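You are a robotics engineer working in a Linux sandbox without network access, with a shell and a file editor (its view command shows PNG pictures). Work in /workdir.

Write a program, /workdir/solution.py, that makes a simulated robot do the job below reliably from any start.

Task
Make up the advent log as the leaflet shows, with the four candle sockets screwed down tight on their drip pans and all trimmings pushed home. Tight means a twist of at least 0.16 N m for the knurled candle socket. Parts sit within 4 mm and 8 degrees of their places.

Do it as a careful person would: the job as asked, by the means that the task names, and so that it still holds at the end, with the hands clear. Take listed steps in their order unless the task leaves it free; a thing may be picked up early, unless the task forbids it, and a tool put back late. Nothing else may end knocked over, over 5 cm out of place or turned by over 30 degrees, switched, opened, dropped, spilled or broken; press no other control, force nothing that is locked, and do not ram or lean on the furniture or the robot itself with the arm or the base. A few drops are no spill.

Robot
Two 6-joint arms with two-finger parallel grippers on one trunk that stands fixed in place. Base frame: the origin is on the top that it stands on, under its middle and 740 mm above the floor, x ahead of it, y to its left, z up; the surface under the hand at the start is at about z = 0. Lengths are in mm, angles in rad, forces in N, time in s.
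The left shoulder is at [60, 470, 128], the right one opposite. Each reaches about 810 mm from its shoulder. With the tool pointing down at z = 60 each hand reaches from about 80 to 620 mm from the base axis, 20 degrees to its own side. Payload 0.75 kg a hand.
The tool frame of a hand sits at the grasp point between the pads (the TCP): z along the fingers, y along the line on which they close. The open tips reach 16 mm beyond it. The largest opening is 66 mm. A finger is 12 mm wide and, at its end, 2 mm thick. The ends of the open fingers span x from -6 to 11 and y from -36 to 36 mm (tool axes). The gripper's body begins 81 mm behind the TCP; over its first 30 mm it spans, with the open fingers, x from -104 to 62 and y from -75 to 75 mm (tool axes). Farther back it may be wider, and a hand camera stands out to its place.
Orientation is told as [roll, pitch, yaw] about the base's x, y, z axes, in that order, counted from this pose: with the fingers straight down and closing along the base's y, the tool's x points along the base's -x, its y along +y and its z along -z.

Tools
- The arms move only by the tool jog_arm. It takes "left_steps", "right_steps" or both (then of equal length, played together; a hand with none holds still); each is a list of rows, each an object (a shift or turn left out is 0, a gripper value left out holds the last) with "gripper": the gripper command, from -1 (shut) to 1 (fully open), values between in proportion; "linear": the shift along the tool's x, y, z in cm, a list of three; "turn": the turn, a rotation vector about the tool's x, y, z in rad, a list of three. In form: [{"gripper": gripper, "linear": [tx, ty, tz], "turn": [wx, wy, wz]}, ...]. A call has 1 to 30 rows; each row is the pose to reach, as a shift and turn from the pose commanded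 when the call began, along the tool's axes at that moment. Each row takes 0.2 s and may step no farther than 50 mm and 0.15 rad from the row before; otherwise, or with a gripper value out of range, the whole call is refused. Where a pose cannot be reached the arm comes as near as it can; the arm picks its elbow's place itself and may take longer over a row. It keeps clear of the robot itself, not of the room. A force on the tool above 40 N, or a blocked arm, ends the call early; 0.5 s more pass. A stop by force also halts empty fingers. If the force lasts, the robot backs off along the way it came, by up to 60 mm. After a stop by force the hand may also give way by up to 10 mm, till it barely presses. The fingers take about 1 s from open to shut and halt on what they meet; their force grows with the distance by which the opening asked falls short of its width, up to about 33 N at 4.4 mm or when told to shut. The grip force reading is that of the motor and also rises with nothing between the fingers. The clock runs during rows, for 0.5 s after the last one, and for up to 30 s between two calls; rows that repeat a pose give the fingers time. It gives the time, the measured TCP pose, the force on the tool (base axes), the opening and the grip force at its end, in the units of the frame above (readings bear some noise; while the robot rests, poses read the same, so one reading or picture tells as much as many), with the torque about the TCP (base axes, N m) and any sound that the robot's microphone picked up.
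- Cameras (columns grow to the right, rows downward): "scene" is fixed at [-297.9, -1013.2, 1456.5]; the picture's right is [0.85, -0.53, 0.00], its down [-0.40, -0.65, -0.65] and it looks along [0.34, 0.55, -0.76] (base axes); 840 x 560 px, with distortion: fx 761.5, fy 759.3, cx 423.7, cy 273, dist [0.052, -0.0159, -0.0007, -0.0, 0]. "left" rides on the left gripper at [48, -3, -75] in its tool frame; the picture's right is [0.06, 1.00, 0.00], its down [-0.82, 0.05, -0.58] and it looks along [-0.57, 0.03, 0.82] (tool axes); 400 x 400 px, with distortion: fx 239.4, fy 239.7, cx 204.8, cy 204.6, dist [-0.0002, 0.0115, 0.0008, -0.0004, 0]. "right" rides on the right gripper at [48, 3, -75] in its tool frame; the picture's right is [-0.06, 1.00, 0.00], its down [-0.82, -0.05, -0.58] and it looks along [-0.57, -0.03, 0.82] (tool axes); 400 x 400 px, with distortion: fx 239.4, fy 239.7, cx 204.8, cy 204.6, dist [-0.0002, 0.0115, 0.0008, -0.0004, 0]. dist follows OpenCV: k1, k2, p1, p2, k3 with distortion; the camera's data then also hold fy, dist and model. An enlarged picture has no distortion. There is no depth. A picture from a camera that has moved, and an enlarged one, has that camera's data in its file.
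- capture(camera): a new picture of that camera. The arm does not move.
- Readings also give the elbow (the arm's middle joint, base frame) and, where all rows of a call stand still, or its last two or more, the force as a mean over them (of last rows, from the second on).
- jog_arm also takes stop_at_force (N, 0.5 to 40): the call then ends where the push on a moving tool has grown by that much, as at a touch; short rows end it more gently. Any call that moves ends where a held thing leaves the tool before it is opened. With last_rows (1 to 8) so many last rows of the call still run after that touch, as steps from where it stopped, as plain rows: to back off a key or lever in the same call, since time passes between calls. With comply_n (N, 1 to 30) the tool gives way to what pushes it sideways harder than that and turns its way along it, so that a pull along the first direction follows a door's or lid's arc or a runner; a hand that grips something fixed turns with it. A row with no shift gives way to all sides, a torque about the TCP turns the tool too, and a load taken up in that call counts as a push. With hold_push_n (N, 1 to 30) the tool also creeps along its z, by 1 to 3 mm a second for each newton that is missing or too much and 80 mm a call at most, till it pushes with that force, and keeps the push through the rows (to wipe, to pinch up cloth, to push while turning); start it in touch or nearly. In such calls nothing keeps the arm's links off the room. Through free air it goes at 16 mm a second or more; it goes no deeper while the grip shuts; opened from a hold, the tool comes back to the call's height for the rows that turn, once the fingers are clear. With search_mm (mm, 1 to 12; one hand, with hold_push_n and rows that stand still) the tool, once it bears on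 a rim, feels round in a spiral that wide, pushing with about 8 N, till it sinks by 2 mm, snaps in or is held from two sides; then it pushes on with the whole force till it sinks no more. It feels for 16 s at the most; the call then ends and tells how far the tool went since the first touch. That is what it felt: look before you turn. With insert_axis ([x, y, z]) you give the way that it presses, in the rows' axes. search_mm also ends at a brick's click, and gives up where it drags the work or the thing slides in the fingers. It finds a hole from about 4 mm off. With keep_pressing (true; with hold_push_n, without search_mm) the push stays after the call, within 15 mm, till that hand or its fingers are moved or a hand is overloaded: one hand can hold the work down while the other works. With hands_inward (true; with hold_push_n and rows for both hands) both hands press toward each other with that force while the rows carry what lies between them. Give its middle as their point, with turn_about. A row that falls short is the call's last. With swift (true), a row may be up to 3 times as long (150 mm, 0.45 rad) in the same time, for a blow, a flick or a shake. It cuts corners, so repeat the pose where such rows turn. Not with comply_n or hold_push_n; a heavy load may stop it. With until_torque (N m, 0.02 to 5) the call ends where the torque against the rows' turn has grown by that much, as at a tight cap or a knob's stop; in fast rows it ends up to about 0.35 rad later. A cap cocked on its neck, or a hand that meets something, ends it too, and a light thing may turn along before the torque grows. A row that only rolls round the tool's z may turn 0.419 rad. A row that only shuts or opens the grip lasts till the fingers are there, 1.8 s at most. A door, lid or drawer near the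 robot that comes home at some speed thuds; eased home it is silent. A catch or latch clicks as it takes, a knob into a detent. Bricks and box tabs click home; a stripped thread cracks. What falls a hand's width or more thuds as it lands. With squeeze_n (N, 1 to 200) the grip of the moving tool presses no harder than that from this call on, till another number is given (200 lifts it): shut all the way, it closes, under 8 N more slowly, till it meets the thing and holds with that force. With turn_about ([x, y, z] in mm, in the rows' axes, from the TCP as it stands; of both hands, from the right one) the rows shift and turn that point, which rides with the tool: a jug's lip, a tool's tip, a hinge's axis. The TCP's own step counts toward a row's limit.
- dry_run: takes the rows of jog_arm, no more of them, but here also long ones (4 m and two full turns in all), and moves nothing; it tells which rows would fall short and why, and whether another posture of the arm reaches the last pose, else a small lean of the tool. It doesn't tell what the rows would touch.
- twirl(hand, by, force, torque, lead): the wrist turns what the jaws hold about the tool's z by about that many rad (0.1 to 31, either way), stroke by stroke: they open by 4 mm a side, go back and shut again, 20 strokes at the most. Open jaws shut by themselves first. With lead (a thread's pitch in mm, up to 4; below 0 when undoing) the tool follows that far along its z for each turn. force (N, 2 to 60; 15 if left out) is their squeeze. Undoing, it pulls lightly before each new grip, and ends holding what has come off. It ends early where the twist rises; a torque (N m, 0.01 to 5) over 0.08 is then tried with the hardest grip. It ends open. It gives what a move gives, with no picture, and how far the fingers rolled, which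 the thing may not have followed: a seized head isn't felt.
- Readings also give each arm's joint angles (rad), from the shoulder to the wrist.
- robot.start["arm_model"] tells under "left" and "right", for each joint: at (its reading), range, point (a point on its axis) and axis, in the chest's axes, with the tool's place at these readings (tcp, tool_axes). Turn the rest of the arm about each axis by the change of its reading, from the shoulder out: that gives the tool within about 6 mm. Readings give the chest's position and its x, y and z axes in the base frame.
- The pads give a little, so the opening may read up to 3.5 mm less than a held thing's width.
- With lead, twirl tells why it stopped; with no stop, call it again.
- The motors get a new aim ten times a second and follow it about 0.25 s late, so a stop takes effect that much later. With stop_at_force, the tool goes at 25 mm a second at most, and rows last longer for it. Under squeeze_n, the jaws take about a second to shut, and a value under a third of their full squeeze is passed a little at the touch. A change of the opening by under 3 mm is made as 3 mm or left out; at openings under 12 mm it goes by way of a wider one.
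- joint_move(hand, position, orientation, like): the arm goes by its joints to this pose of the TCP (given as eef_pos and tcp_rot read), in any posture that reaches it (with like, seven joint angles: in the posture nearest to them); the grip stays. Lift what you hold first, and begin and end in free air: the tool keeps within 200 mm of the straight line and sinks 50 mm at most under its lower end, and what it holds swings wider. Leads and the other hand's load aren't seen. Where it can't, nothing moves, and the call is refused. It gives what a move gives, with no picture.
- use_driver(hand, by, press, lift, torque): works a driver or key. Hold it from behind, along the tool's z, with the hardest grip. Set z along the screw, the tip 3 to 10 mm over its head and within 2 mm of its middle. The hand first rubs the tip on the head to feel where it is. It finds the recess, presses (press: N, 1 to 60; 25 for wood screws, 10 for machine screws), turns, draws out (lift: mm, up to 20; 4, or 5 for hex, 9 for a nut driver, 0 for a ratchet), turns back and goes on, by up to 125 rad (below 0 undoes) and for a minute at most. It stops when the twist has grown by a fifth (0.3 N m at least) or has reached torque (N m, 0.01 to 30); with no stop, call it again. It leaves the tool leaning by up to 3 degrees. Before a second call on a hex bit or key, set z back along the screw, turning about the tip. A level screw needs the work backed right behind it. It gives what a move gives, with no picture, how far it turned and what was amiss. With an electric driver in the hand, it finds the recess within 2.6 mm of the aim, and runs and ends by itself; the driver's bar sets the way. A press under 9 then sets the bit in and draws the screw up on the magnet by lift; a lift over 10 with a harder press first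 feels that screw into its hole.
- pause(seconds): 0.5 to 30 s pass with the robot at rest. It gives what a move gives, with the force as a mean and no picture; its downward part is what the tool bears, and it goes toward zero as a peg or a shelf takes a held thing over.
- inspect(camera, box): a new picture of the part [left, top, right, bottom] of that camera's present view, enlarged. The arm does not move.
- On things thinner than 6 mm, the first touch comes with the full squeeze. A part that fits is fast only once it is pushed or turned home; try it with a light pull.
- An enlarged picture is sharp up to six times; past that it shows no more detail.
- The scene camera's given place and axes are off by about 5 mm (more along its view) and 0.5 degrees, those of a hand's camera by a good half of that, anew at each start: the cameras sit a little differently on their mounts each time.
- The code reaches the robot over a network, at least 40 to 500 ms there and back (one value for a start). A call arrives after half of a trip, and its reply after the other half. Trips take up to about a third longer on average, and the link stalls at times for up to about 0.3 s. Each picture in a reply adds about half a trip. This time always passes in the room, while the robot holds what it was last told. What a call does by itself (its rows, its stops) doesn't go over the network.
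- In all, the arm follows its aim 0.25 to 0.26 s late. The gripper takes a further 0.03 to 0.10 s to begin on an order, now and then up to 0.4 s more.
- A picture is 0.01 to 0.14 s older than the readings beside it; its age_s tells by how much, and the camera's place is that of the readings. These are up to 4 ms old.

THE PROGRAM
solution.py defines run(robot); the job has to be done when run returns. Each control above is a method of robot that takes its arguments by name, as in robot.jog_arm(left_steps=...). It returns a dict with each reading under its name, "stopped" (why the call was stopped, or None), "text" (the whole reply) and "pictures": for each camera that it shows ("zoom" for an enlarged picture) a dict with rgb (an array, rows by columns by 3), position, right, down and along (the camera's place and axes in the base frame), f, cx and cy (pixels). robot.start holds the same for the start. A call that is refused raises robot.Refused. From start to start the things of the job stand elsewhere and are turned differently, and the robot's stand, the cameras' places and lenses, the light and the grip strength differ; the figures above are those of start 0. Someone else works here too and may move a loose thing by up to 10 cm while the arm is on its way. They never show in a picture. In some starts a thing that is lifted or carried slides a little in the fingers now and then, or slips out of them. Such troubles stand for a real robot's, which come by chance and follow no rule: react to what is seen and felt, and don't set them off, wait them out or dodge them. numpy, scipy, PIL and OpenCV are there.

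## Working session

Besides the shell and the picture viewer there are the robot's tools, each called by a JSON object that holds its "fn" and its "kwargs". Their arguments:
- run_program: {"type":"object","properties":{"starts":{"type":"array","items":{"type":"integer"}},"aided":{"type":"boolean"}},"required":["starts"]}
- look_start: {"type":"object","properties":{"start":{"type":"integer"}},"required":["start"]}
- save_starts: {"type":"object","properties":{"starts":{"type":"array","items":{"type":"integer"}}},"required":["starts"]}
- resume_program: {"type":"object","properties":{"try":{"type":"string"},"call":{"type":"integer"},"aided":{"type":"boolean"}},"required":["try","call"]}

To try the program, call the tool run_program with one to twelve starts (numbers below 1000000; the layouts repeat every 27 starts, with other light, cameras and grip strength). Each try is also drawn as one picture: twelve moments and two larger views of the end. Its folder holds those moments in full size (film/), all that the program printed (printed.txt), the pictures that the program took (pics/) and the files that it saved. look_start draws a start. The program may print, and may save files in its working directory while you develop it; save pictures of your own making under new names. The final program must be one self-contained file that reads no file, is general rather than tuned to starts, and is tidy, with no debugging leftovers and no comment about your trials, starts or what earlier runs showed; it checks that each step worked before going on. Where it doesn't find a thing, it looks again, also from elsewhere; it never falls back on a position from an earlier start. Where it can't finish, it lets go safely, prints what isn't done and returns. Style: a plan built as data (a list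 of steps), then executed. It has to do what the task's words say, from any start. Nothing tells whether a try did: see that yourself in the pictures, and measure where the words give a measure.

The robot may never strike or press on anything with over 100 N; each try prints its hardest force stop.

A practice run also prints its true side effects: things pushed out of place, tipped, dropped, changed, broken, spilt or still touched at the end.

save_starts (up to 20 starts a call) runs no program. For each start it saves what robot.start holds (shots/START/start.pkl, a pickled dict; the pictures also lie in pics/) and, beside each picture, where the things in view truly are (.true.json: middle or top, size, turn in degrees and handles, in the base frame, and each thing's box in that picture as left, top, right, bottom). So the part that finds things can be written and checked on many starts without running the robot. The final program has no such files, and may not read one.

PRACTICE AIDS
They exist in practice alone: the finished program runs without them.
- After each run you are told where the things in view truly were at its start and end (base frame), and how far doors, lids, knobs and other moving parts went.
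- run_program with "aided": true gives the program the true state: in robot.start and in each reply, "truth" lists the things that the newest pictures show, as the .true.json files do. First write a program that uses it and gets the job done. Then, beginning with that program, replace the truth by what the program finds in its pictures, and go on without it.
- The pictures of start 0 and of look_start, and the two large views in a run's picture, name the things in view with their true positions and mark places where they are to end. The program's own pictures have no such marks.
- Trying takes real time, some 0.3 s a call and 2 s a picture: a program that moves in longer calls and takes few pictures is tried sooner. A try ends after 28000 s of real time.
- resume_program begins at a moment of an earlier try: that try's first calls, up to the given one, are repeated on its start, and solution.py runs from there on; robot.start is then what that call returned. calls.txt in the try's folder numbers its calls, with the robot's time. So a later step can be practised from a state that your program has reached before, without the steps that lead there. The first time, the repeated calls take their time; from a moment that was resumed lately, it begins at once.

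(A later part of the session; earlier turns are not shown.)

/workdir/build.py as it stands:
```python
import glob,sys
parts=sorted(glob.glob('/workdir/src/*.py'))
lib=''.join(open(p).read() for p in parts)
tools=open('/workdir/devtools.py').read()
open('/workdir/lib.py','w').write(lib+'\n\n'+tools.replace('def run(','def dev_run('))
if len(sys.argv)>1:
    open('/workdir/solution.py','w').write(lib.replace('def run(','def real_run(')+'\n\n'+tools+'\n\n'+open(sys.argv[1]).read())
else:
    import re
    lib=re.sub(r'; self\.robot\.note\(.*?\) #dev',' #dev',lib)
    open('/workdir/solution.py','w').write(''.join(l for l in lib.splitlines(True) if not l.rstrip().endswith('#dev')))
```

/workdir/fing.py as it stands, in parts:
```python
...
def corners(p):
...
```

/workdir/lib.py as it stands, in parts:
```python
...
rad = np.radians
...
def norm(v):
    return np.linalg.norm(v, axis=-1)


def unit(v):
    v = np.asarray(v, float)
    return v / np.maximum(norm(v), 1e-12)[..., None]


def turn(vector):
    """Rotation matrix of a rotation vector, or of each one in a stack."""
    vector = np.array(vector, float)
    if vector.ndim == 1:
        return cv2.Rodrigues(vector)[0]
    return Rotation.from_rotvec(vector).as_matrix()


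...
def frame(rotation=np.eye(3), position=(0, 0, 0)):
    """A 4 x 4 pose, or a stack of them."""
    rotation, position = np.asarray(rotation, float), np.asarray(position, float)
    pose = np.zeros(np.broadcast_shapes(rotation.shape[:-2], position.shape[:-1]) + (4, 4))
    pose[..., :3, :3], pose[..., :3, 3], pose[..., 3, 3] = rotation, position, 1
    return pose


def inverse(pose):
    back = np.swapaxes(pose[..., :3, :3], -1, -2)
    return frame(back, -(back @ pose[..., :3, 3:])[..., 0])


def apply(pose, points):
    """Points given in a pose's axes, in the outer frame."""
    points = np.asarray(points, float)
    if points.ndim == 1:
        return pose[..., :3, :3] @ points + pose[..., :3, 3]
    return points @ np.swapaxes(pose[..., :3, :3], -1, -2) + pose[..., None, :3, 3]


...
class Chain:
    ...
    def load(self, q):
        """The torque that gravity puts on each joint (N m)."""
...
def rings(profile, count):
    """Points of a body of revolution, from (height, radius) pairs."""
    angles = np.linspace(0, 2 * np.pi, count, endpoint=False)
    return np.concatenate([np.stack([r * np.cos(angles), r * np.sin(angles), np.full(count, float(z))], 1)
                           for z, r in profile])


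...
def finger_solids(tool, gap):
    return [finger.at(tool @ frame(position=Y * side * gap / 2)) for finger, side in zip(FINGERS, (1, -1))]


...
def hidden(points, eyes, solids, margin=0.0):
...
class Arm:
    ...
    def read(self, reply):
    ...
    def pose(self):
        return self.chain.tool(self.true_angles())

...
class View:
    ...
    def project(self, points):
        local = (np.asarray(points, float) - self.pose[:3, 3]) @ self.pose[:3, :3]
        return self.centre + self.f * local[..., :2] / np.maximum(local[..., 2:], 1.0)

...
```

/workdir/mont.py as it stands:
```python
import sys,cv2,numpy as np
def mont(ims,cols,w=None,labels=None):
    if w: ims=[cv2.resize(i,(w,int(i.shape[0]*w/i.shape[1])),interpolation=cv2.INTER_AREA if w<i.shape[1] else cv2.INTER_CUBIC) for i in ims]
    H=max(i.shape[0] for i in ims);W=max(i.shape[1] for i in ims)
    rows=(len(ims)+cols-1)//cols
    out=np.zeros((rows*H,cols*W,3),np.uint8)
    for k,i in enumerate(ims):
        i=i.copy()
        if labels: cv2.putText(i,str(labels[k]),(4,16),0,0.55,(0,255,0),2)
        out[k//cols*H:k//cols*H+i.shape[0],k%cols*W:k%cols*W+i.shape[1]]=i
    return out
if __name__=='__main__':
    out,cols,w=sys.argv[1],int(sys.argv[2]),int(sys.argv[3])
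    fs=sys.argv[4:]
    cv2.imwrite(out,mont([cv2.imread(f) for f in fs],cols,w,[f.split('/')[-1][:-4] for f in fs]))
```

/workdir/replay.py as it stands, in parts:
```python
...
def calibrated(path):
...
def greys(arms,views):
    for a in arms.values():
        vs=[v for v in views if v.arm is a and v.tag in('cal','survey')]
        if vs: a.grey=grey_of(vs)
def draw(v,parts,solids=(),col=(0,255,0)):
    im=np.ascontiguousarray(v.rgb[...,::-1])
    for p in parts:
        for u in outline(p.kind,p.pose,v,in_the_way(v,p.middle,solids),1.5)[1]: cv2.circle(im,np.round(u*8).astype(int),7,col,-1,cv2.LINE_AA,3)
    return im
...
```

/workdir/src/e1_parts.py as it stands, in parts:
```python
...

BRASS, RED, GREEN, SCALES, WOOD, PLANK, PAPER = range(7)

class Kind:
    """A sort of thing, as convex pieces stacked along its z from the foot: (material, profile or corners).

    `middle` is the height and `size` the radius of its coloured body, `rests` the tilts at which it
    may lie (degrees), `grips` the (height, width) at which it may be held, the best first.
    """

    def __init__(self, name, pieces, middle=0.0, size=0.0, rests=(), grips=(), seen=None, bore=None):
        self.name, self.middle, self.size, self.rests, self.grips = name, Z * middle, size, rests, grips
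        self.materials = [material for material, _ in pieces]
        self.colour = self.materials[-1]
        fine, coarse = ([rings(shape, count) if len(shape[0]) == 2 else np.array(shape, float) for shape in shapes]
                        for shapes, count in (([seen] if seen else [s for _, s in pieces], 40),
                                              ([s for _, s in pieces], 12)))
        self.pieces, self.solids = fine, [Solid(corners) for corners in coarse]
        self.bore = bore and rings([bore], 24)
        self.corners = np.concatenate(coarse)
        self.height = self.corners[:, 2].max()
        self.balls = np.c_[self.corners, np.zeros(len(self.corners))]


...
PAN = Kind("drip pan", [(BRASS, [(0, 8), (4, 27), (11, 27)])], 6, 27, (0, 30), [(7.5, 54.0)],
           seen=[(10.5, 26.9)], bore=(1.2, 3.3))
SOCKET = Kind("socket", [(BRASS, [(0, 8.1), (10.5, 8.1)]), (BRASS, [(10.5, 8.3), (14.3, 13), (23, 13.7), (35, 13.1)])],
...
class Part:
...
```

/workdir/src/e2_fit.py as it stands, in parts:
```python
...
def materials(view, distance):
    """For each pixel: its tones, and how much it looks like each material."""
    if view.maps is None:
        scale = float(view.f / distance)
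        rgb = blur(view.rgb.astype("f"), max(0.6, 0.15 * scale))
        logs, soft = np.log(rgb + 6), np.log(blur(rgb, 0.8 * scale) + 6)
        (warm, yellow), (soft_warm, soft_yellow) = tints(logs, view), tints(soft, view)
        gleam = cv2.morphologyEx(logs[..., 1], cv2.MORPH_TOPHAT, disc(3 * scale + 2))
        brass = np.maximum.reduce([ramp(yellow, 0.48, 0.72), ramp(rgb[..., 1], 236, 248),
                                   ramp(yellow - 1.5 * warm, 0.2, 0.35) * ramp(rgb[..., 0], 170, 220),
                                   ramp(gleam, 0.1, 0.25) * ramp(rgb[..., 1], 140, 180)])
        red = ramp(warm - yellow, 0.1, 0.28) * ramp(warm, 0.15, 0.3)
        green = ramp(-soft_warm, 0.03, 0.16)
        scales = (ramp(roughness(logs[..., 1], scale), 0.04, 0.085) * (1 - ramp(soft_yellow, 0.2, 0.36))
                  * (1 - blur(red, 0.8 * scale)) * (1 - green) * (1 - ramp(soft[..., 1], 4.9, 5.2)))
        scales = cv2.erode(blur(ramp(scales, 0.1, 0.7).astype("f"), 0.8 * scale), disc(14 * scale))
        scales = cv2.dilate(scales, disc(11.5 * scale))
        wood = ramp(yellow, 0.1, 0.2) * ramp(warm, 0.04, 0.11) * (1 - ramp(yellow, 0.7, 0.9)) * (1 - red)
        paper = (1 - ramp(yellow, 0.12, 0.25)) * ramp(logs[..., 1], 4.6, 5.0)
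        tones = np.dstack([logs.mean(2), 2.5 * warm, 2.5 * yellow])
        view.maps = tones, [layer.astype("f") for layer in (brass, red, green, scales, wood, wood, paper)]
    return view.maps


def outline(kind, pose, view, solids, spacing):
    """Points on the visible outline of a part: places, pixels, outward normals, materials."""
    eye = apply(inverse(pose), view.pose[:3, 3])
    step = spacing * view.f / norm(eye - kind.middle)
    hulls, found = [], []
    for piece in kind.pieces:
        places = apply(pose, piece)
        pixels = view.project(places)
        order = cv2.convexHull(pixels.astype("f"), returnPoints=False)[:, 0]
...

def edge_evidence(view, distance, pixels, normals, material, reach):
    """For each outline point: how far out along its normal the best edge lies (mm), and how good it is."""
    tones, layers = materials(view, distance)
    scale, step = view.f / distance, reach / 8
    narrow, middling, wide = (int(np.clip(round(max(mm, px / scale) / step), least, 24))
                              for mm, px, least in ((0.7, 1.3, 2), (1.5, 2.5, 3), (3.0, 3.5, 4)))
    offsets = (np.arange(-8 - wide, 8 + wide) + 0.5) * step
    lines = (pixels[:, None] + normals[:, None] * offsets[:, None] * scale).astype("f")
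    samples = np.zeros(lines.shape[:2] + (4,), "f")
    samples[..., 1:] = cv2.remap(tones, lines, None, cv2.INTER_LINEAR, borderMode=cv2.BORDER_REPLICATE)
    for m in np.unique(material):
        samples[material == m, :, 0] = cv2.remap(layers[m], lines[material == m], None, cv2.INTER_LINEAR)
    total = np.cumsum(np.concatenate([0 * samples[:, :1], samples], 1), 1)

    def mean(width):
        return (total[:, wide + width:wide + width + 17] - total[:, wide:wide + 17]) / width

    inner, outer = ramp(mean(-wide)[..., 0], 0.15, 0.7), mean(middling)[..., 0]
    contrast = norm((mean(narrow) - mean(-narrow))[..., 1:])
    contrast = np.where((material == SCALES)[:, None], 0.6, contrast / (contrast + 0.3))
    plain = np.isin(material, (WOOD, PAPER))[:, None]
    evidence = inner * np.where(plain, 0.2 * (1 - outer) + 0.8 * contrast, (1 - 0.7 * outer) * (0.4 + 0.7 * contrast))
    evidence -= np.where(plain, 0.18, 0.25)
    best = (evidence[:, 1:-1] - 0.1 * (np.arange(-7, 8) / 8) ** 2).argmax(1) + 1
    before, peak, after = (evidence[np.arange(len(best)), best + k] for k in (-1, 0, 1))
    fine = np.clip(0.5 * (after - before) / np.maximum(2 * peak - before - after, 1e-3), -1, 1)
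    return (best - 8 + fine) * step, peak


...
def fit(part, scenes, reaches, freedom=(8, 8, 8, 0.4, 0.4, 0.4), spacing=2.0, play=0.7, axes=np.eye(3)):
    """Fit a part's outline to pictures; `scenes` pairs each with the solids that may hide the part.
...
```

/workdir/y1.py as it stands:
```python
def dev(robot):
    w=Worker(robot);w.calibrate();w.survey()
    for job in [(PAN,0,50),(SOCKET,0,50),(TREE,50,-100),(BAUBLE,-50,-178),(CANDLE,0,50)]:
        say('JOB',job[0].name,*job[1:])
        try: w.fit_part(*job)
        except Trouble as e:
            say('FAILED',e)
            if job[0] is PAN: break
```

```bash
cd /workdir && grep -l search_mm x*.py; cat x4.py | cut -c1-220; for s in 13 2 9; do cut -c1-300 runs/008_start$s/log.txt | head -22; done
```

```text
x2.py
x2b.py
def dev(robot):
    a=Arm(robot,'right');b=Arm(robot,'left');park(b);D=[]
    def note(tag): D.append((tag,a.aim.copy(),a.q.copy(),a.force.copy(),a.torque.copy(),a.reply['time_s'],np.array(a.reply['right_joint angles']),np.array(a.reply['right_eef_pos'])))
    for P,yaw in (((328,-90,110),.9),((420,-110,110),1.)):
        T=down(yaw,P);go(a,shifted(T,Z*60));note('above');a.glide(T);note('glide')
        for k in range(4): a.read(robot.pause(seconds=.5+k));note('pause')
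        for k in range(3): a.jog([{}]*2);note('still')
        base=a.aim.copy()
        for k in range(6):
            a.command([base+rad([.6,-1.5,-.5,.6,.6,0])*f for f in (.5,1,1,.7,.4,.2,0,0)]);note('canon')
        for j in (0,1,2):
            for s in (-1,1):
                for k in range(10):
                    a.command([a.aim+rad(.07 if j==0 else .2)*s*np.eye(6)[j]]);note('step%d'%j)
    a.fingers(0)
    for P,yaw in (((345,-40,75),.9),((410,-70,75),1.),((345,-140,75),-.6)):
        T=down(yaw,P);go(a,shifted(T,Z*60));a.glide(T);note('free')
        a.glide(shifted(T,-Z*28),4,free=False,start=T);note('touch');q=a.true_angles();tool,places,axes=a.chain.forward(q)
        tau=np.cross(axes,tool[:3,3]-places)@-Z/1000;base=a.aim.copy()
        for F in (4,8,12,16,20):
            a.command([base+tau*F/np.array([100,160,240,60,30,3])]*2);note('press%d'%F)
        a.command([base]*3);note('relax');a.glide(shifted(T,Z*60),free=False)
    pickle.dump(D,open('d.pkl','wb'))
left [8, 8, 7, 6, 5, 6, 6, 3, 3] [ 0.04 -0.19 -0.08 -2.   -1.23  5.27] [ 1.18  0.12 -1.67]
right [8, 8, 7, 6, 6, 5, 5, 5, 4] [-0.95 -0.33 -0.14  0.63  1.91  0.5 ] [-2.23 -3.55  1.01]
log [376.49   5.69  36.58] -0.5488289263176186 rms 1.170857083762468
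at pan [206. 169.  18.] | tcp [205.87 168.93  19.29] F [ 0.9 -2.   4.8] gap 66.1 grip 0.1 t 78.6 None 
shut | tcp [205.35 169.32  17.54] F [ 1.5 -3.7  7.1] gap 52.1 grip 13.2 t 80.7 None 
lifted | tcp [206.44 170.83 117.76] F [-0.4 -0.8 -5.6] gap 52.1 grip 12.7 t 83.5 None 
over [377.27 155.73  72.12] | tcp [376.42 155.4   71.21] F [ 1.9 -1.7  2.9] gap 52.1 grip 12.3 t 90.0 None 
pushed | tcp [376.01 155.19  62.64] F [ 0.9 -3.3  5.3] gap 51.7 grip 15.0 t 93.2 None 
open | tcp [376.36 155.36  62.44] F [ 2.2 -1.9  3.4] gap 66.1 grip 0.2 t 94.8 None 
at pan [252. 284.  36.] | tcp [252.86 282.55  35.63] F [ 0.9 -0.8  4.2] gap 66.1 grip 0.0 t 105.3 None 
shut | tcp [252.48 282.44  35.21] F [ 0.1 -1.   6.2] gap 53.2 grip 13.0 t 107.1 None 
lifted | tcp [252.22 284.57 138.88] F [ 1.  -0.2 -6.2] gap 52.8 grip 13.2 t 109.9 None 
over [377.44  55.71  71.79] | tcp [377.08  56.45  72.02] F [ 2.3 -3.   4. ] gap 52.8 grip 12.9 t 117.2 None 
pushed | tcp [377.99  55.45  57.7 ] F [ 2.4 -2.   1.4] gap 51.7 grip 12.3 t 122.0 stopped in row 10 (left hand): it sank and bears again, or is held from two sides; the commanded pose is now the measured one the left tool went since the first touch: [0.6, -0.7, -6.6] stopped in row 10 (left hand): i
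open | tcp [378.29  55.66  57.64] F [ 0.3 -0.5 -0.6] gap 65.7 grip 0.0 t 123.5 None 
{'name': 'mini fir tree', 'centre': [445.0, -338.0, 54.0], 'size': [33.0, 33.0, 96.0], 'yaw': -89.0, 'tilt': 0, 'foot_top_z': [6.0, 102.0]}
at [ 445. -338.   56.] | tcp [ 446.18 -337.18   55.59] F [2.3 1.5 4.1] gap 66.1 grip 0.0 t 136.0 None 
shut | tcp [ 445.87 -338.3    54.03] F [-3.7 -2.4  2.4] gap 31.9 grip 17.4 t 138.4 None 
pulled | tcp [ 445.29 -337.83   81.06] F [ 2.9 -0.7 -4.4] gap 31.9 grip 17.8 t 140.9 None 
lifted | tcp [ 445.06 -337.58  176.21] F [-1.  -0.8 -6.7] gap 31.9 grip 17.7 t 143.5 None 
over [ 325.65 -171.89   88.61] | tcp [ 326.69 -171.54   87.59] F [-1.5  0.2  3. ] gap 31.9 grip 18.1 t 149.6 None 
pushed | tcp [ 330.94 -164.32   74.81] F [-4.  -4.5 -1.6] gap 29.6 grip 19.3 t 166.8 stopped in row 10 (right hand): it sank and bears again, or is held from two sides; the commanded pose is now the measured one the right tool went since the first touch: [2.7, 6.4, -8.4] stopped in row 10 (right han
left [7, 8, 8, 6, 7, 6, 5, 5, 4] [-0.1   0.23 -0.11  4.52  0.12  1.2 ] [-0.1  -0.63  1.81]
right [8, 8, 7, 6, 5, 5, 6, 3, 4] [ 0.31  0.54 -0.23 -1.31  0.86  2.08] [ 1.61 -1.98 -0.5 ]
log [374.59   8.93  34.36] -0.2810962073691621 rms 1.2747968067337447
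at pan [227. 199.  18.] | tcp [226.8  199.29  18.04] F [ 0.5 -2.1  4.5] gap 65.9 grip 0.1 t 83.8 None 
shut | tcp [226.71 199.99  17.03] F [ 1.5 -3.   4.1] gap 53.3 grip 13.5 t 85.4 None 
lifted | tcp [227.06 198.23 118.93] F [-0.4 -0.5 -5.5] gap 53.3 grip 13.8 t 88.3 None 
over [375.03 158.93  69.4 ] | tcp [375.57 158.65  69.36] F [ 1.3 -1.3  2.8] gap 53.3 grip 13.4 t 95.2 None 
pushed | tcp [374.37 157.44  63.34] F [-3.9  0.9  4.6] gap 52.9 grip 13.4 t 98.6 None 
open | tcp [373.96 156.86  62.03] F [ 1.2 -1.1  3.3] gap 65.9 grip 0.0 t 100.3 None 
at pan [240.  98.  18.] | tcp [241.13  96.91  18.28] F [ 0.3 -1.   4.2] gap 65.9 grip 0.0 t 110.9 None 
shut | tcp [240.15  98.18  15.72] F [-0.3  0.8  1.9] gap 0.0 grip 5.1 t 114.0 None 
lifted | tcp [240.29  98.32 121.05] F [ 0.9 -0.3 -5. ] gap 0.0 grip 5.3 t 116.9 None 
over [374.99  58.88  68.09] | tcp [375.61  58.3   69.63] F [ 1.7 -1.7  3. ] gap 0.0 grip 5.7 t 124.0 None 
pushed | tcp [373.14  56.08  55.8 ] F [ 2.5 -2.3  1. ] gap 0.0 grip 5.4 t 128.0 stopped in row 10 (left hand): it sank and bears again, or is held from two sides; the commanded pose is now the measured one the left tool went since the first touch: [-1.9, -1.6, -8.2] stopped in row 10 (left hand): it
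open | tcp [373.22  56.42  55.42] F [ 2.4 -1.9  1.6] gap 65.9 grip 0.1 t 130.4 None 
{'name': 'mini fir tree', 'centre': [456.0, -354.0, 54.0], 'size': [33.0, 33.0, 96.0], 'yaw': -89.0, 'tilt': 0, 'foot_top_z': [6.0, 102.0]}
at [ 456. -354.   56.] | tcp [ 456.48 -354.5    55.59] F [1.8 1.2 4.1] gap 65.9 grip 0.0 t 143.9 None 
shut | tcp [ 456.14 -354.87   53.67] F [-0.5 -0.1  4.9] gap 31.7 grip 17.7 t 145.9 None 
pulled | tcp [ 457.   -353.62   81.62] F [-1.4 -1.5 -5.4] gap 31.7 grip 18.6 t 148.4 None 
lifted | tcp [ 455.92 -353.04  176.89] F [-0.9 -0.4 -4.9] gap 31.7 grip 18.2 t 151.1 None 
over [ 323.86 -168.75   86.03] | tcp [ 324.48 -167.62   85.89] F [0.7 2.  4.2] gap 31.7 grip 18.2 t 157.8 None 
pushed | tcp [ 334.12 -174.46   51.35] F [-0.4 -1.7  3. ] gap 25.6 grip 15.4 t 175.6 stopped in row 10 (right hand): it sank and bears again, or is held from two sides; the commanded pose is now the measured one the right tool went since the first touch: [9.2, -7.2, -33.3] stopped in row 10 (right h
left [7, 6, 7, 6, 5, 6, 5, 3, 3] [-0.01  0.27  0.11  1.75  1.63 -1.69] [ 1.66 -0.07  1.88]
right [8, 8, 8, 6, 5, 5, 6, 3, 4] [ 0.62  0.19 -0.35 -1.04 -0.22  0.36] [ 3.39  3.31 -3.8 ]
log [375.58  12.39  36.99] 0.44178848355410894 rms 1.4458411822532677
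at pan [262. 289.  36.] | tcp [262.06 288.72  34.8 ] F [ 0.9 -1.4  4. ] gap 66.0 grip 0.1 t 66.6 None 
shut | tcp [262.17 289.44  34.14] F [0.7 0.  5.8] gap 53.0 grip 12.4 t 68.3 None 
lifted | tcp [260.2  289.26 135.66] F [ 0.4  0.9 -5.3] gap 53.0 grip 13.1 t 70.9 None 
over [374.6  162.38  71.13] | tcp [375.58 162.31  70.06] F [ 2.5 -2.   3.9] gap 53.0 grip 12.5 t 76.3 None 
pushed | tcp [376.09 161.45  63.1 ] F [0. 0. 5.] gap 53.0 grip 12.8 t 79.0 None 
open | tcp [375.83 161.53  63.2 ] F [-2.7  1.4 -0.2] gap 66.0 grip 0.1 t 80.9 None 
at pan [364. 267.  36.] | tcp [362.94 268.52  36.03] F [ 1.4 -1.5  4.3] gap 66.0 grip 0.1 t 89.3 None 
shut | tcp [361.93 268.63  34.24] F [-1.5  1.5  3.6] gap 53.0 grip 13.0 t 90.9 None 
lifted | tcp [364.81 267.38 138.34] F [-0.3 -0.2 -5.7] gap 53.0 grip 13.5 t 93.5 None 
over [373.12  62.34  71.23] | tcp [373.67  62.78  70.71] F [ 1.6 -2.7  3.7] gap 53.0 grip 13.2 t 99.2 None 
pushed | tcp [371.96  61.29  56.9 ] F [ 1.6 -3.   2.2] gap 51.0 grip 15.6 t 102.2 stopped in row 10 (left hand): it sank and bears again, or is held from two sides; the commanded pose is now the measured one the left tool went since the first touch: [-1.4, -0.6, -6.3] stopped in row 10 (left hand): 
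open | tcp [372.42  61.68  56.89] F [ 3.2 -2.8  0.8] gap 66.0 grip 0.1 t 103.2 None 
{'name': 'mini fir tree', 'centre': [398.0, -275.0, 54.0], 'size': [33.0, 33.0, 96.0], 'yaw': -90.0, 'tilt': 0, 'foot_top_z': [6.0, 102.0]}
at [ 398. -275.   56.] | tcp [ 399.34 -275.2    56.68] F [1.5 1.7 3.3] gap 66.0 grip 0.2 t 113.8 None 
shut | tcp [ 398.82 -275.4    54.43] F [0.6 0.3 4.5] gap 32.0 grip 17.8 t 116.0 None 
pulled | tcp [ 398.97 -275.17   81.46] F [-0.7 -1.  -5.8] gap 32.0 grip 18.1 t 118.2 None 
lifted | tcp [ 397.59 -272.74  177.53] F [ 0.  -1.2 -6.3] gap 32.0 grip 17.1 t 120.5 None 
over [ 327.77 -165.96   89.43] | tcp [ 327.93 -164.74   86.81] F [1.8 1.5 4.9] gap 32.0 grip 17.2 t 125.7 None 
pushed | tcp [ 328.18 -168.03   64.11] F [-1.9 -1.6 -0.1] gap 31.8 grip 17.4 t 138.4 stopped in row 10 (right hand): it sank and bears again, or is held from two sides; the commanded pose is now the measured one the right tool went since the first touch: [-0.1, -3.0, -20.2] stopped in row 10 (right 
```

```bash
cd /workdir && sed -n 1,30p x2.py | cut -c1-240; cat > t.py <<'E'
import pickle,sys,numpy as np
for s in (13,2,9):
  start,log=pickle.load(open('runs/008_start%d/rec.pkl'%s,'rb'));last=None
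  for e in log:
    name,k,r,tag=e[:4]
    if isinstance(r,str): continue
    T=[(t['centre'],t['tilt'],t['foot_top_z']) for t in r.get('truth',[]) if 'pan' in t['name'] and abs(t['centre'][0]-378)<35 and abs(t['centre'][1]-100)<90]
    if T and name=='inspect' and T!=last: last=T;print(s,tag,T)
E
python3 t.py; ls runs/008_start13
```

```text
CAL=(((375,90,390),(375,0),(0,-1),0),((330,170,330),(375,60),(.5,-1),0),((300,100,340),(375,40),(1,0),.35),((260,40,300),(375,30),(-1,0),.35),((400,230,300),(375,40),(0,1),0),((370,150,260),(375,100),(-1,-.6),.3),((200,130,220),(375,80),(-1
def go(a,T):
    q=a.chain.solve(T)
    if not a.chain.within_limits(q,.03): raise Trouble('limits %s'%np.degrees(q))
    a.swing(q)
def park(a): go(a,frame(DOWN,[250,470*a.side,300]))
def setup(robot,names=('left','right')):
    L,R=Arm(robot,'left'),Arm(robot,'right');park(L);park(R);c=Calibration([L,R])
    for a in (L,R):
        if a.name not in names: continue
        s=a.side;robot.tag='cal';o=[]
        for eye,tgt,top,r in CAL:
            y=c.log[1,3]
            go(a,camera_pose(np.array(eye)*[1,s,1]+[0,y,0],np.array([tgt[0],y+s*tgt[1],36]),np.array([top[0],s*top[1],0.]),r)@inverse(a.mount))
            o.append(int(c.add(a.look())))
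        robot.tag='tips'
        go(a,frame(DOWN,[190,a.side*130,250]))
        for y in (-33,33): a.look(apply(a.pose,[3,y,16]),12)
        park(a);say(a.name,o,np.degrees(a.zero),a.mount[:3,3]-a.told_mount[:3,3])
    say('log',c.log[:3,3],np.degrees(c.log[1,0]),'rms',c.misses(c.values).std());robot.tag=None
    return L,R,c
def scene(robot,p,tag,half=45):
    pic=robot.start['pictures']['scene'];l=apply(inverse(given_camera(pic)),np.array(p,float));u,v=pic['cx']+pic['f']*l[0]/l[2],pic['cy']+pic['f']*l[1]/l[2]
    robot.tag=tag;robot.inspect(camera='scene',box=[int(u-half),int(v-half),int(u+half),int(v+half)])
def tell(a,tag):
    r=a.reply;extra=[l for l in r['text'].split('\n') if not l.startswith(('left_','right_','chest','time_s','truth','left joints','right joints'))]
    say(tag,'| tcp',a.pose[:3,3],'F',a.force,'gap',a.gap,'grip',r[a.name+'_gripper_force'],'t',r['time_s'],r['stopped'],' '.join(extra)[:400])
def true(robot,name,near):
    ts=[t for t in robot.truth if name in t['name']]
    return min(ts,key=lambda t:norm(np.array(t['centre'][:2])-near[:2]))
13 pan over [([377.0, 161.0, 80.0], 0, [75.0, 86.0])]
13 pan over [([377.0, 161.0, 59.0], 0, [54.0, 65.0])]
13 pan pushed [([377.0, 160.0, 53.0], 13, [39.0, 66.0])]
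13 pan done [([376.0, 160.0, 51.0], 28, [28.0, 74.0])]
13 pan over [([380.0, 61.0, 83.0], 1, [78.0, 89.0]), ([376.0, 160.0, 51.0], 28, [28.0, 74.0])]
13 pan over [([379.0, 61.0, 60.0], 1, [55.0, 66.0]), ([376.0, 160.0, 51.0], 28, [28.0, 74.0])]
13 pan pushed [([380.0, 60.0, 51.0], 29, [33.0, 70.0]), ([376.0, 160.0, 51.0], 28, [28.0, 74.0])]
13 pan done [([384.0, 59.0, 42.0], 0, [36.0, 47.0]), ([376.0, 160.0, 51.0], 28, [28.0, 74.0])]
13 trim pushed [([384.0, 59.0, 42.0], 0, [36.0, 47.0]), ([373.0, 161.0, 50.0], 25, [29.0, 71.0])]
2 pan over [([376.0, 161.0, 79.0], 0, [73.0, 84.0])]
2 pan over [([376.0, 160.0, 57.0], 0, [52.0, 63.0])]
2 pan pushed [([376.0, 159.0, 52.0], 20, [34.0, 69.0])]
2 pan done [([373.0, 158.0, 50.0], 25, [29.0, 71.0])]
9 pan over [([374.0, 161.0, 80.0], 1, [75.0, 86.0])]
9 pan over [([375.0, 160.0, 59.0], 1, [53.0, 65.0])]
9 pan pushed [([375.0, 159.0, 53.0], 6, [44.0, 61.0])]
9 pan done [([374.0, 158.0, 50.0], 26, [30.0, 70.0])]
9 pan over [([374.0, 158.0, 50.0], 26, [30.0, 70.0]), ([375.0, 61.0, 80.0], 1, [74.0, 86.0])]
9 pan over [([374.0, 158.0, 50.0], 26, [30.0, 70.0]), ([375.0, 61.0, 59.0], 1, [53.0, 65.0])]
9 pan pushed [([374.0, 158.0, 50.0], 26, [30.0, 70.0]), ([375.0, 59.0, 50.0], 27, [29.0, 72.0])]
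9 pan done [([374.0, 158.0, 50.0], 26, [30.0, 70.0]), ([374.0, 57.0, 50.0], 26, [30.0, 70.0])]
cal.pkl
calls.txt
film
film.png
log.txt
pics
printed.txt
rec.pkl
solution.py
```

```bash
cd /workdir && cat > t.py <<'E'
import pickle,sys,numpy as np,cv2
from mont import mont
I=[];L=[]
for s in (13,9):
  start,log=pickle.load(open('runs/008_start%d/rec.pkl'%s,'rb'))
  for e in log:
    name,k,r,tag=e[:4]
    if name=='inspect' and tag in('pan pushed','pan done') and k['camera']!='scene':
        I.append(r['pictures']['zoom']['rgb'][...,::-1]);L.append('%d %s'%(s,tag))
print(len(I));cv2.imwrite('v/a.png',mont(I[:12],4,380,L[:12]))
E
python3 t.py; sed -n 31,60p x2.py | cut -c1-260
```

```text
8
def down(yaw,p): return frame(turn(Z*yaw)@DOWN,p)
def dev(robot):
    L,R,c=setup(robot);T0=robot.start['truth'];top=c.log[2,3]
    pans=sorted([t for t in T0 if 'pan' in t['name'] and t['tilt']<3],key=lambda t:t['centre'][0])
    for t,sy,search in ((pans[0],150,0),(pans[1],50,1)):
      try:
        a=L;p=np.array(t['centre']);g=np.array([p[0],p[1],t['foot_top_z'][0]+2+16])
        go(a,down(0,g+Z*120));a.glide(down(0,g+Z*30));robot.tag='pan pre';a.look(p,45);a.glide(down(0,g),6);tell(a,'at pan %s'%g)
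        a.fingers(0,15);tell(a,'shut');inhand=inverse(a.pose)@frame(position=[p[0],p[1],t['foot_top_z'][0]]);inhand[1,3]=0
        a.glide(down(0,g+Z*100));tell(a,'lifted');robot.tag='pan held';a.look(apply(a.pose,[0,0,10]),40)
        s=apply(c.log,[0,sy,0]);W=lambda h:frame(position=s+Z*h)@inverse(inhand)
        go(a,W(100));a.glide(W(40));robot.tag='pan over';a.look(s+Z*20,45);a.glide(W(18),5);tell(a,'over %s'%W(18)[:3,3]);a.look(s+Z*15,35)
        if search: a.jog([{}]*10,hold_push_n=5,search_mm=4)
        else: a.jog([{}]*10,hold_push_n=3)
        a.resync();tell(a,'pushed');robot.tag='pan pushed';a.look(s+Z*5,35)
        a.fingers(66);tell(a,'open');a.glide(shifted(a.pose,Z*100));robot.tag='pan done';a.look(s,45);scene(robot,s,'pan done')
      except Trouble as e: say('TROUBLE',e);a.fingers(66);a.glide(shifted(a.pose,Z*100))
    park(L)
    H={'bauble':43,'cone':42,'tree':50,'poins':38,'star':66};holes=[(-50,-178),(50,-100),(-50,-100)]
    ts=[t for t in T0 if 'pick' in t['name'] or 'tree' in t['name']]
    ts=[t for t in ts if t['tilt']<3 and 'star' not in t['name']][:3]
    for t,hl,search in zip(ts,holes,(1,0,1)):
      try:
        a=R;p=np.array(t['centre']);h=[v for k,v in H.items() if k in t['name']][0];foot=np.array([p[0],p[1],t['foot_top_z'][0]]);g=foot+Z*h
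        say(t)
        go(a,down(0,g+Z*120));a.glide(down(0,g+Z*50));robot.tag='trim pre';a.look(p,45);a.glide(down(0,g),8);tell(a,'at %s'%g)
        a.fingers(0,20);tell(a,'shut');inhand=inverse(a.pose)@frame(position=foot);inhand[1,3]=0
        a.glide(down(0,g+Z*25),4,free=False);tell(a,'pulled');a.glide(down(0,g+Z*120));tell(a,'lifted');robot.tag='trim held';a.look(apply(a.pose,[0,0,10]),45)
        s=apply(c.log,[*hl,0]);W=lambda h:frame(position=s+Z*h)@inverse(inhand)
        go(a,W(100));a.glide(W(30));a.glide(W(4),5);tell(a,'over %s'%W(4)[:3,3]);robot.tag='trim over';a.look(s+Z*15,45);scene(robot,s,'trim over')
```

View /workdir/v/a.png

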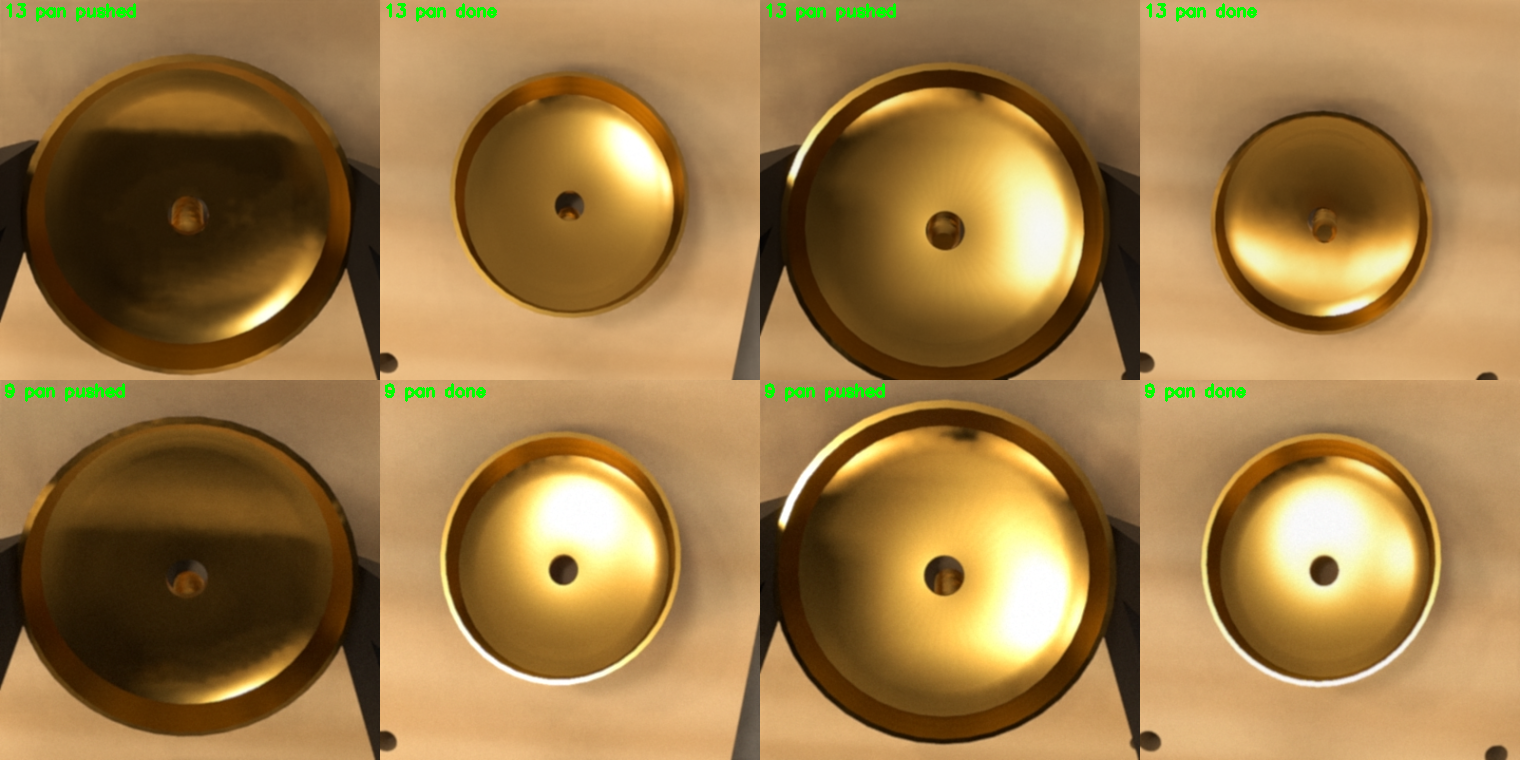

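```bash
cd /workdir && python3 - <<'E'
p='src/e1_parts.py';s=open(p).read()
s=s.replace("BRASS, RED, GREEN, SCALES, WOOD, PLANK, PAPER = range(7)","BRASS, RED, GREEN, SCALES, WOOD, PLANK, PAPER, CREASE = range(8)\nNEAR, FAR, ROUND = 1, -1, 0")
s=s.replace("""    may lie (degrees), `grips` the (height, width) at which it may be held, the best first.
""","""    may lie (degrees), `grips` the (height, width) at which it may be held, the best first. A dish is
    told by its `circles` instead of its outline: (height, radius, the half that shows, material).
""")
s=s.replace("seen=None, bore=None):","seen=None, circles=()):").replace("        self.bore = bore and rings([bore], 24)\n","        self.circles = circles\n")
s=s.replace("""           seen=[(10.5, 26.9)], bore=(1.2, 3.3))""","""           circles=[(11, 27, FAR, BRASS), (11, 27, NEAR, CREASE), (4.2, 27, NEAR, CREASE), (5.2, 25.6, FAR, CREASE),
                    (1.2, 3.35, ROUND, CREASE)])""")
open(p,'w').write(s)
p='src/e2_fit.py';s=open(p).read()
s=s.replace("for layer in (brass, red, green, scales, wood, wood, paper)]","for layer in (brass, red, green, scales, wood, wood, paper, wood)]")
a=s.index("def outline(");b=s.index("def edge_evidence")
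s=s[:a]+'''def circle_points(kind, pose, view, spacing):
    """Points on those edges of a dish that show: places, normals in the picture, materials."""
    eye, found = apply(inverse(pose), view.pose[:3, 3]), []
    for height, radius, half, material in kind.circles:
        points = rings([(height, radius)], int(2 * np.pi * radius / spacing) + 12)
        facing = np.sum(points[:, :2] * (eye - points)[:, :2], 1)
        shows = half * facing >= 0
        if material == CREASE and height < kind.height and half != NEAR:
            rim = points + (eye - points) * (kind.height - height) / max(eye[2] - height, 1.0)
            shows &= norm(rim[:, :2]) < norm(kind.corners[:, :2]).max() - 2
        pixels = view.project(apply(pose, points))
        normals = unit((np.roll(pixels, -1, 0) - np.roll(pixels, 1, 0))[:, ::-1] * (-1, 1))
        found.append((apply(pose, points[shows]), normals[shows], np.full(shows.sum(), material)))
    return [np.concatenate(column) for column in zip(*found)]


def silhouette_points(kind, pose, view, spacing):
    """Points on the outlines of a part's pieces that its other pieces leave free."""
    eye = apply(inverse(pose), view.pose[:3, 3])
    step = spacing * view.f / norm(eye - kind.middle)
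    hulls, found = [], []
    for piece in kind.pieces:
        places = apply(pose, piece)
        pixels = view.project(places)
        order = cv2.convexHull(pixels.astype("f"), returnPoints=False)[:, 0]
        order = np.r_[order, order[0]]
        edges = np.diff(pixels[order], axis=0)
        run = np.r_[0, np.cumsum(norm(edges))]
        count = int(np.clip(run[-1] / step, 3, 400))
        at = (np.arange(count) + 0.5) * run[-1] / count
        edge = np.searchsorted(run, at) - 1
        share = ((at - run[edge]) / (run[edge + 1] - run[edge]))[:, None]
        normals = unit(edges[:, ::-1] * (1, -1))
        hulls.append((normals, np.sum(normals * pixels[order[:-1]], 1)))
        found.append((places[order[edge]] * (1 - share) + places[order[edge + 1]] * share, normals[edge]))
    owner = np.repeat(np.arange(len(found)), [len(places) for places, _ in found])
    places, normals = (np.concatenate(column) for column in zip(*found))
    pixels, material = view.project(places), np.array(kind.materials)[owner]
    seen = np.ones(len(places), bool)
    for j, (sides, offsets) in enumerate(hulls):
        inside = ((pixels + normals * 0.5 * step / spacing) @ sides.T < offsets).all(1) & (owner != j)
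        low, high = kind.pieces[j][:, 2].min(), kind.pieces[j][:, 2].max()
        nearer = np.where(owner < j, eye[2] > low, eye[2] < high)
        seen &= ~(inside & (nearer | (material == kind.materials[j])))
    return places[seen], normals[seen], material[seen]


def outline(kind, pose, view, solids, spacing):
    """Points on the visible edges of a part: places, pixels, outward normals, materials."""
    places, normals, material = (circle_points if kind.circles else silhouette_points)(kind, pose, view, spacing)
    pixels = view.project(places)
    seen = np.all((pixels > 2) & (pixels < len(view.rgb) - 3), 1)
    if seen.any():
        seen[seen] = ~hidden(places[seen], view.pose[:3, 3], solids, -0.5)
    return places[seen], pixels[seen], normals[seen], material[seen]


'''+s[b:]
s=s.replace("""    evidence -= np.where(plain, 0.18, 0.25)
""","""    evidence = np.where((material == CREASE)[:, None], contrast - 0.3, evidence - np.where(plain, 0.18, 0.25))
""")
open(p,'w').write(s)
E
python3 build.py y1.py
cat > t.py <<'E'
from replay import *
I=[];Lb=[]
for run in ('014_start0','014_start13','014_start9'):
    start,log,arms,views,c=calibrated('runs/'+run);greys(arms,views)
    tr={n:r.get('truth') for _,_,r,_,n in log if not isinstance(r,str)}
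    V=[v for v in views if v.tag.startswith('observe')];L=arms['left'];out=[];gauge=None
    for a,b in zip(V[::2],V[1::2]):
        T=[t for t in tr[b.n] if 'pan' in t['name'] and abs(t['centre'][0]-378)<25 and abs(t['centre'][1]-60)<30]
        if not T: continue
        t=T[0];sc=[]
        for v in (a,b):
            L.read(v.reply);sc.append((v,finger_solids(L.pose,L.gap)+finger_solids(v.tool,v.gap)))
        tries=[]
        for ang in rad([0,-12,12,-26,26]):
            R=turn(L.pose[:3,1]*ang);tries.append(fit(Part(PAN,frame(R,t['centre']-R@[0,0,5.5])),sc,(6,4,3,2),(5,5,5,.1,.1,.1),2.,.5))
        p=max(tries,key=lambda p:p.score);p=fit(p,sc,(2,1.5,1.2,1.2),(3,3,3,.05,.05,.05),1.,.3)
        print(run,b.n,apply(p.pose,Z*5.5)-t['centre'],'tilt %.1f'%np.degrees(p.tilt),t['tilt'],'q %.2f'%p.quality)
        I+=[draw(v,[p],s) for v,s in sc];Lb+=[str(b.n)]*2
cv2.imwrite('v/a.png',mont([im[80:320,80:320] for im in I[:8]],4,400,Lb[:8]))
E
python3 t.py
```

```text
014_start0 114 [ 1.46 -0.13  0.14] tilt 2.7 0 q 0.40
014_start0 119 [ 1.03 -0.43 -0.44] tilt 11.8 9 q 0.38
014_start0 126 [ 0.15 -0.91  0.63] tilt 2.0 2 q 0.40
014_start0 132 [ 0.46 -1.54  1.07] tilt 2.4 2 q 0.39
014_start0 163 [ 0.67 -0.65  0.48] tilt 2.1 0 q 0.42
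014_start0 169 [ 1.46 -1.4   0.01] tilt 1.1 3 q 0.41
014_start0 174 [ 1.58 -0.27 -0.62] tilt 1.0 2 q 0.40
014_start0 186 [ 2.44 -0.87  0.41] tilt 25.9 30 q 0.42
014_start0 192 [ 1.94 -0.05 -0.73] tilt 25.0 29 q 0.43
014_start0 227 [-0.09  1.44 -1.09] tilt 1.2 0 q 0.40
014_start0 237 [ 1.13  1.05 -0.79] tilt 20.4 22 q 0.36
014_start0 244 [-0.48 -2.17  0.71] tilt 23.8 22 q 0.33
014_start13 116 [-1.73 -4.67  0.09] tilt 2.6 0 q 0.40
014_start13 122 [-3.   -4.81  1.52] tilt 10.8 9 q 0.36
014_start13 128 [-2.76 -4.68  1.45] tilt 18.8 19 q 0.39
014_start13 133 [-2.73 -4.66  1.84] tilt 19.0 19 q 0.37
014_start13 166 [-1.34 -2.92 -0.18] tilt 1.5 1 q 0.42
014_start13 177 [-1.82 -2.81 -0.59] tilt 29.7 30 q 0.36
014_start13 183 [-2.08 -3.87  1.12] tilt 30.2 30 q 0.36
014_start13 194 [-3.54 -3.74  1.47] tilt 26.6 26 q 0.41
014_start13 198 [-1.18 -2.77 -1.  ] tilt 25.2 26 q 0.40
014_start13 231 [-3.13 -2.31  0.57] tilt 1.1 1 q 0.42
014_start13 238 [-1.29 -2.05 -0.79] tilt 3.2 3 q 0.40
014_start13 246 [-2.26 -3.13  0.61] tilt 3.3 4 q 0.41
014_start13 280 [-2.03 -4.87 -1.57] tilt 2.6 0 q 0.34
014_start13 286 [1.52 3.1  5.64] tilt 15.2 28 q 0.09
014_start13 292 [-1.61  0.36  0.22] tilt 24.3 28 q 0.16
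014_start9 114 [-4.7   1.47  1.95] tilt 2.5 1 q 0.39
014_start9 123 [-3.17 -0.38  0.04] tilt 6.1 5 q 0.39
014_start9 130 [-3.8   0.53 -0.73] tilt 6.3 8 q 0.37
014_start9 164 [-3.15  2.18 -0.33] tilt 1.2 0 q 0.40
014_start9 174 [-2.83  1.7   0.39] tilt 7.4 8 q 0.37
014_start9 181 [-3.16  2.42  0.01] tilt 6.9 7 q 0.36
014_start9 188 [-2.19  1.9  -0.42] tilt 5.5 7 q 0.37
014_start9 199 [-1.6   2.01  0.57] tilt 24.6 29 q 0.37
014_start9 206 [-1.48  1.83  0.11] tilt 25.1 28 q 0.40
014_start9 239 [-3.57  1.81 -0.81] tilt 2.6 1 q 0.40
014_start9 249 [-3.67  1.94 -0.34] tilt 7.1 7 q 0.38
014_start9 255 [-2.51  1.48  0.88] tilt 7.1 7 q 0.38
014_start9 286 [-3.78  0.81 -1.55] tilt 1.8 0 q 0.34
014_start9 291 [-3.2   1.2  -1.17] tilt 8.9 8 q 0.30
014_start9 300 [-3.05  0.53 -1.22] tilt 30.5 30 q 0.26
014_start9 305 [-3.38  1.52 -0.8 ] tilt 30.0 29 q 0.27
```

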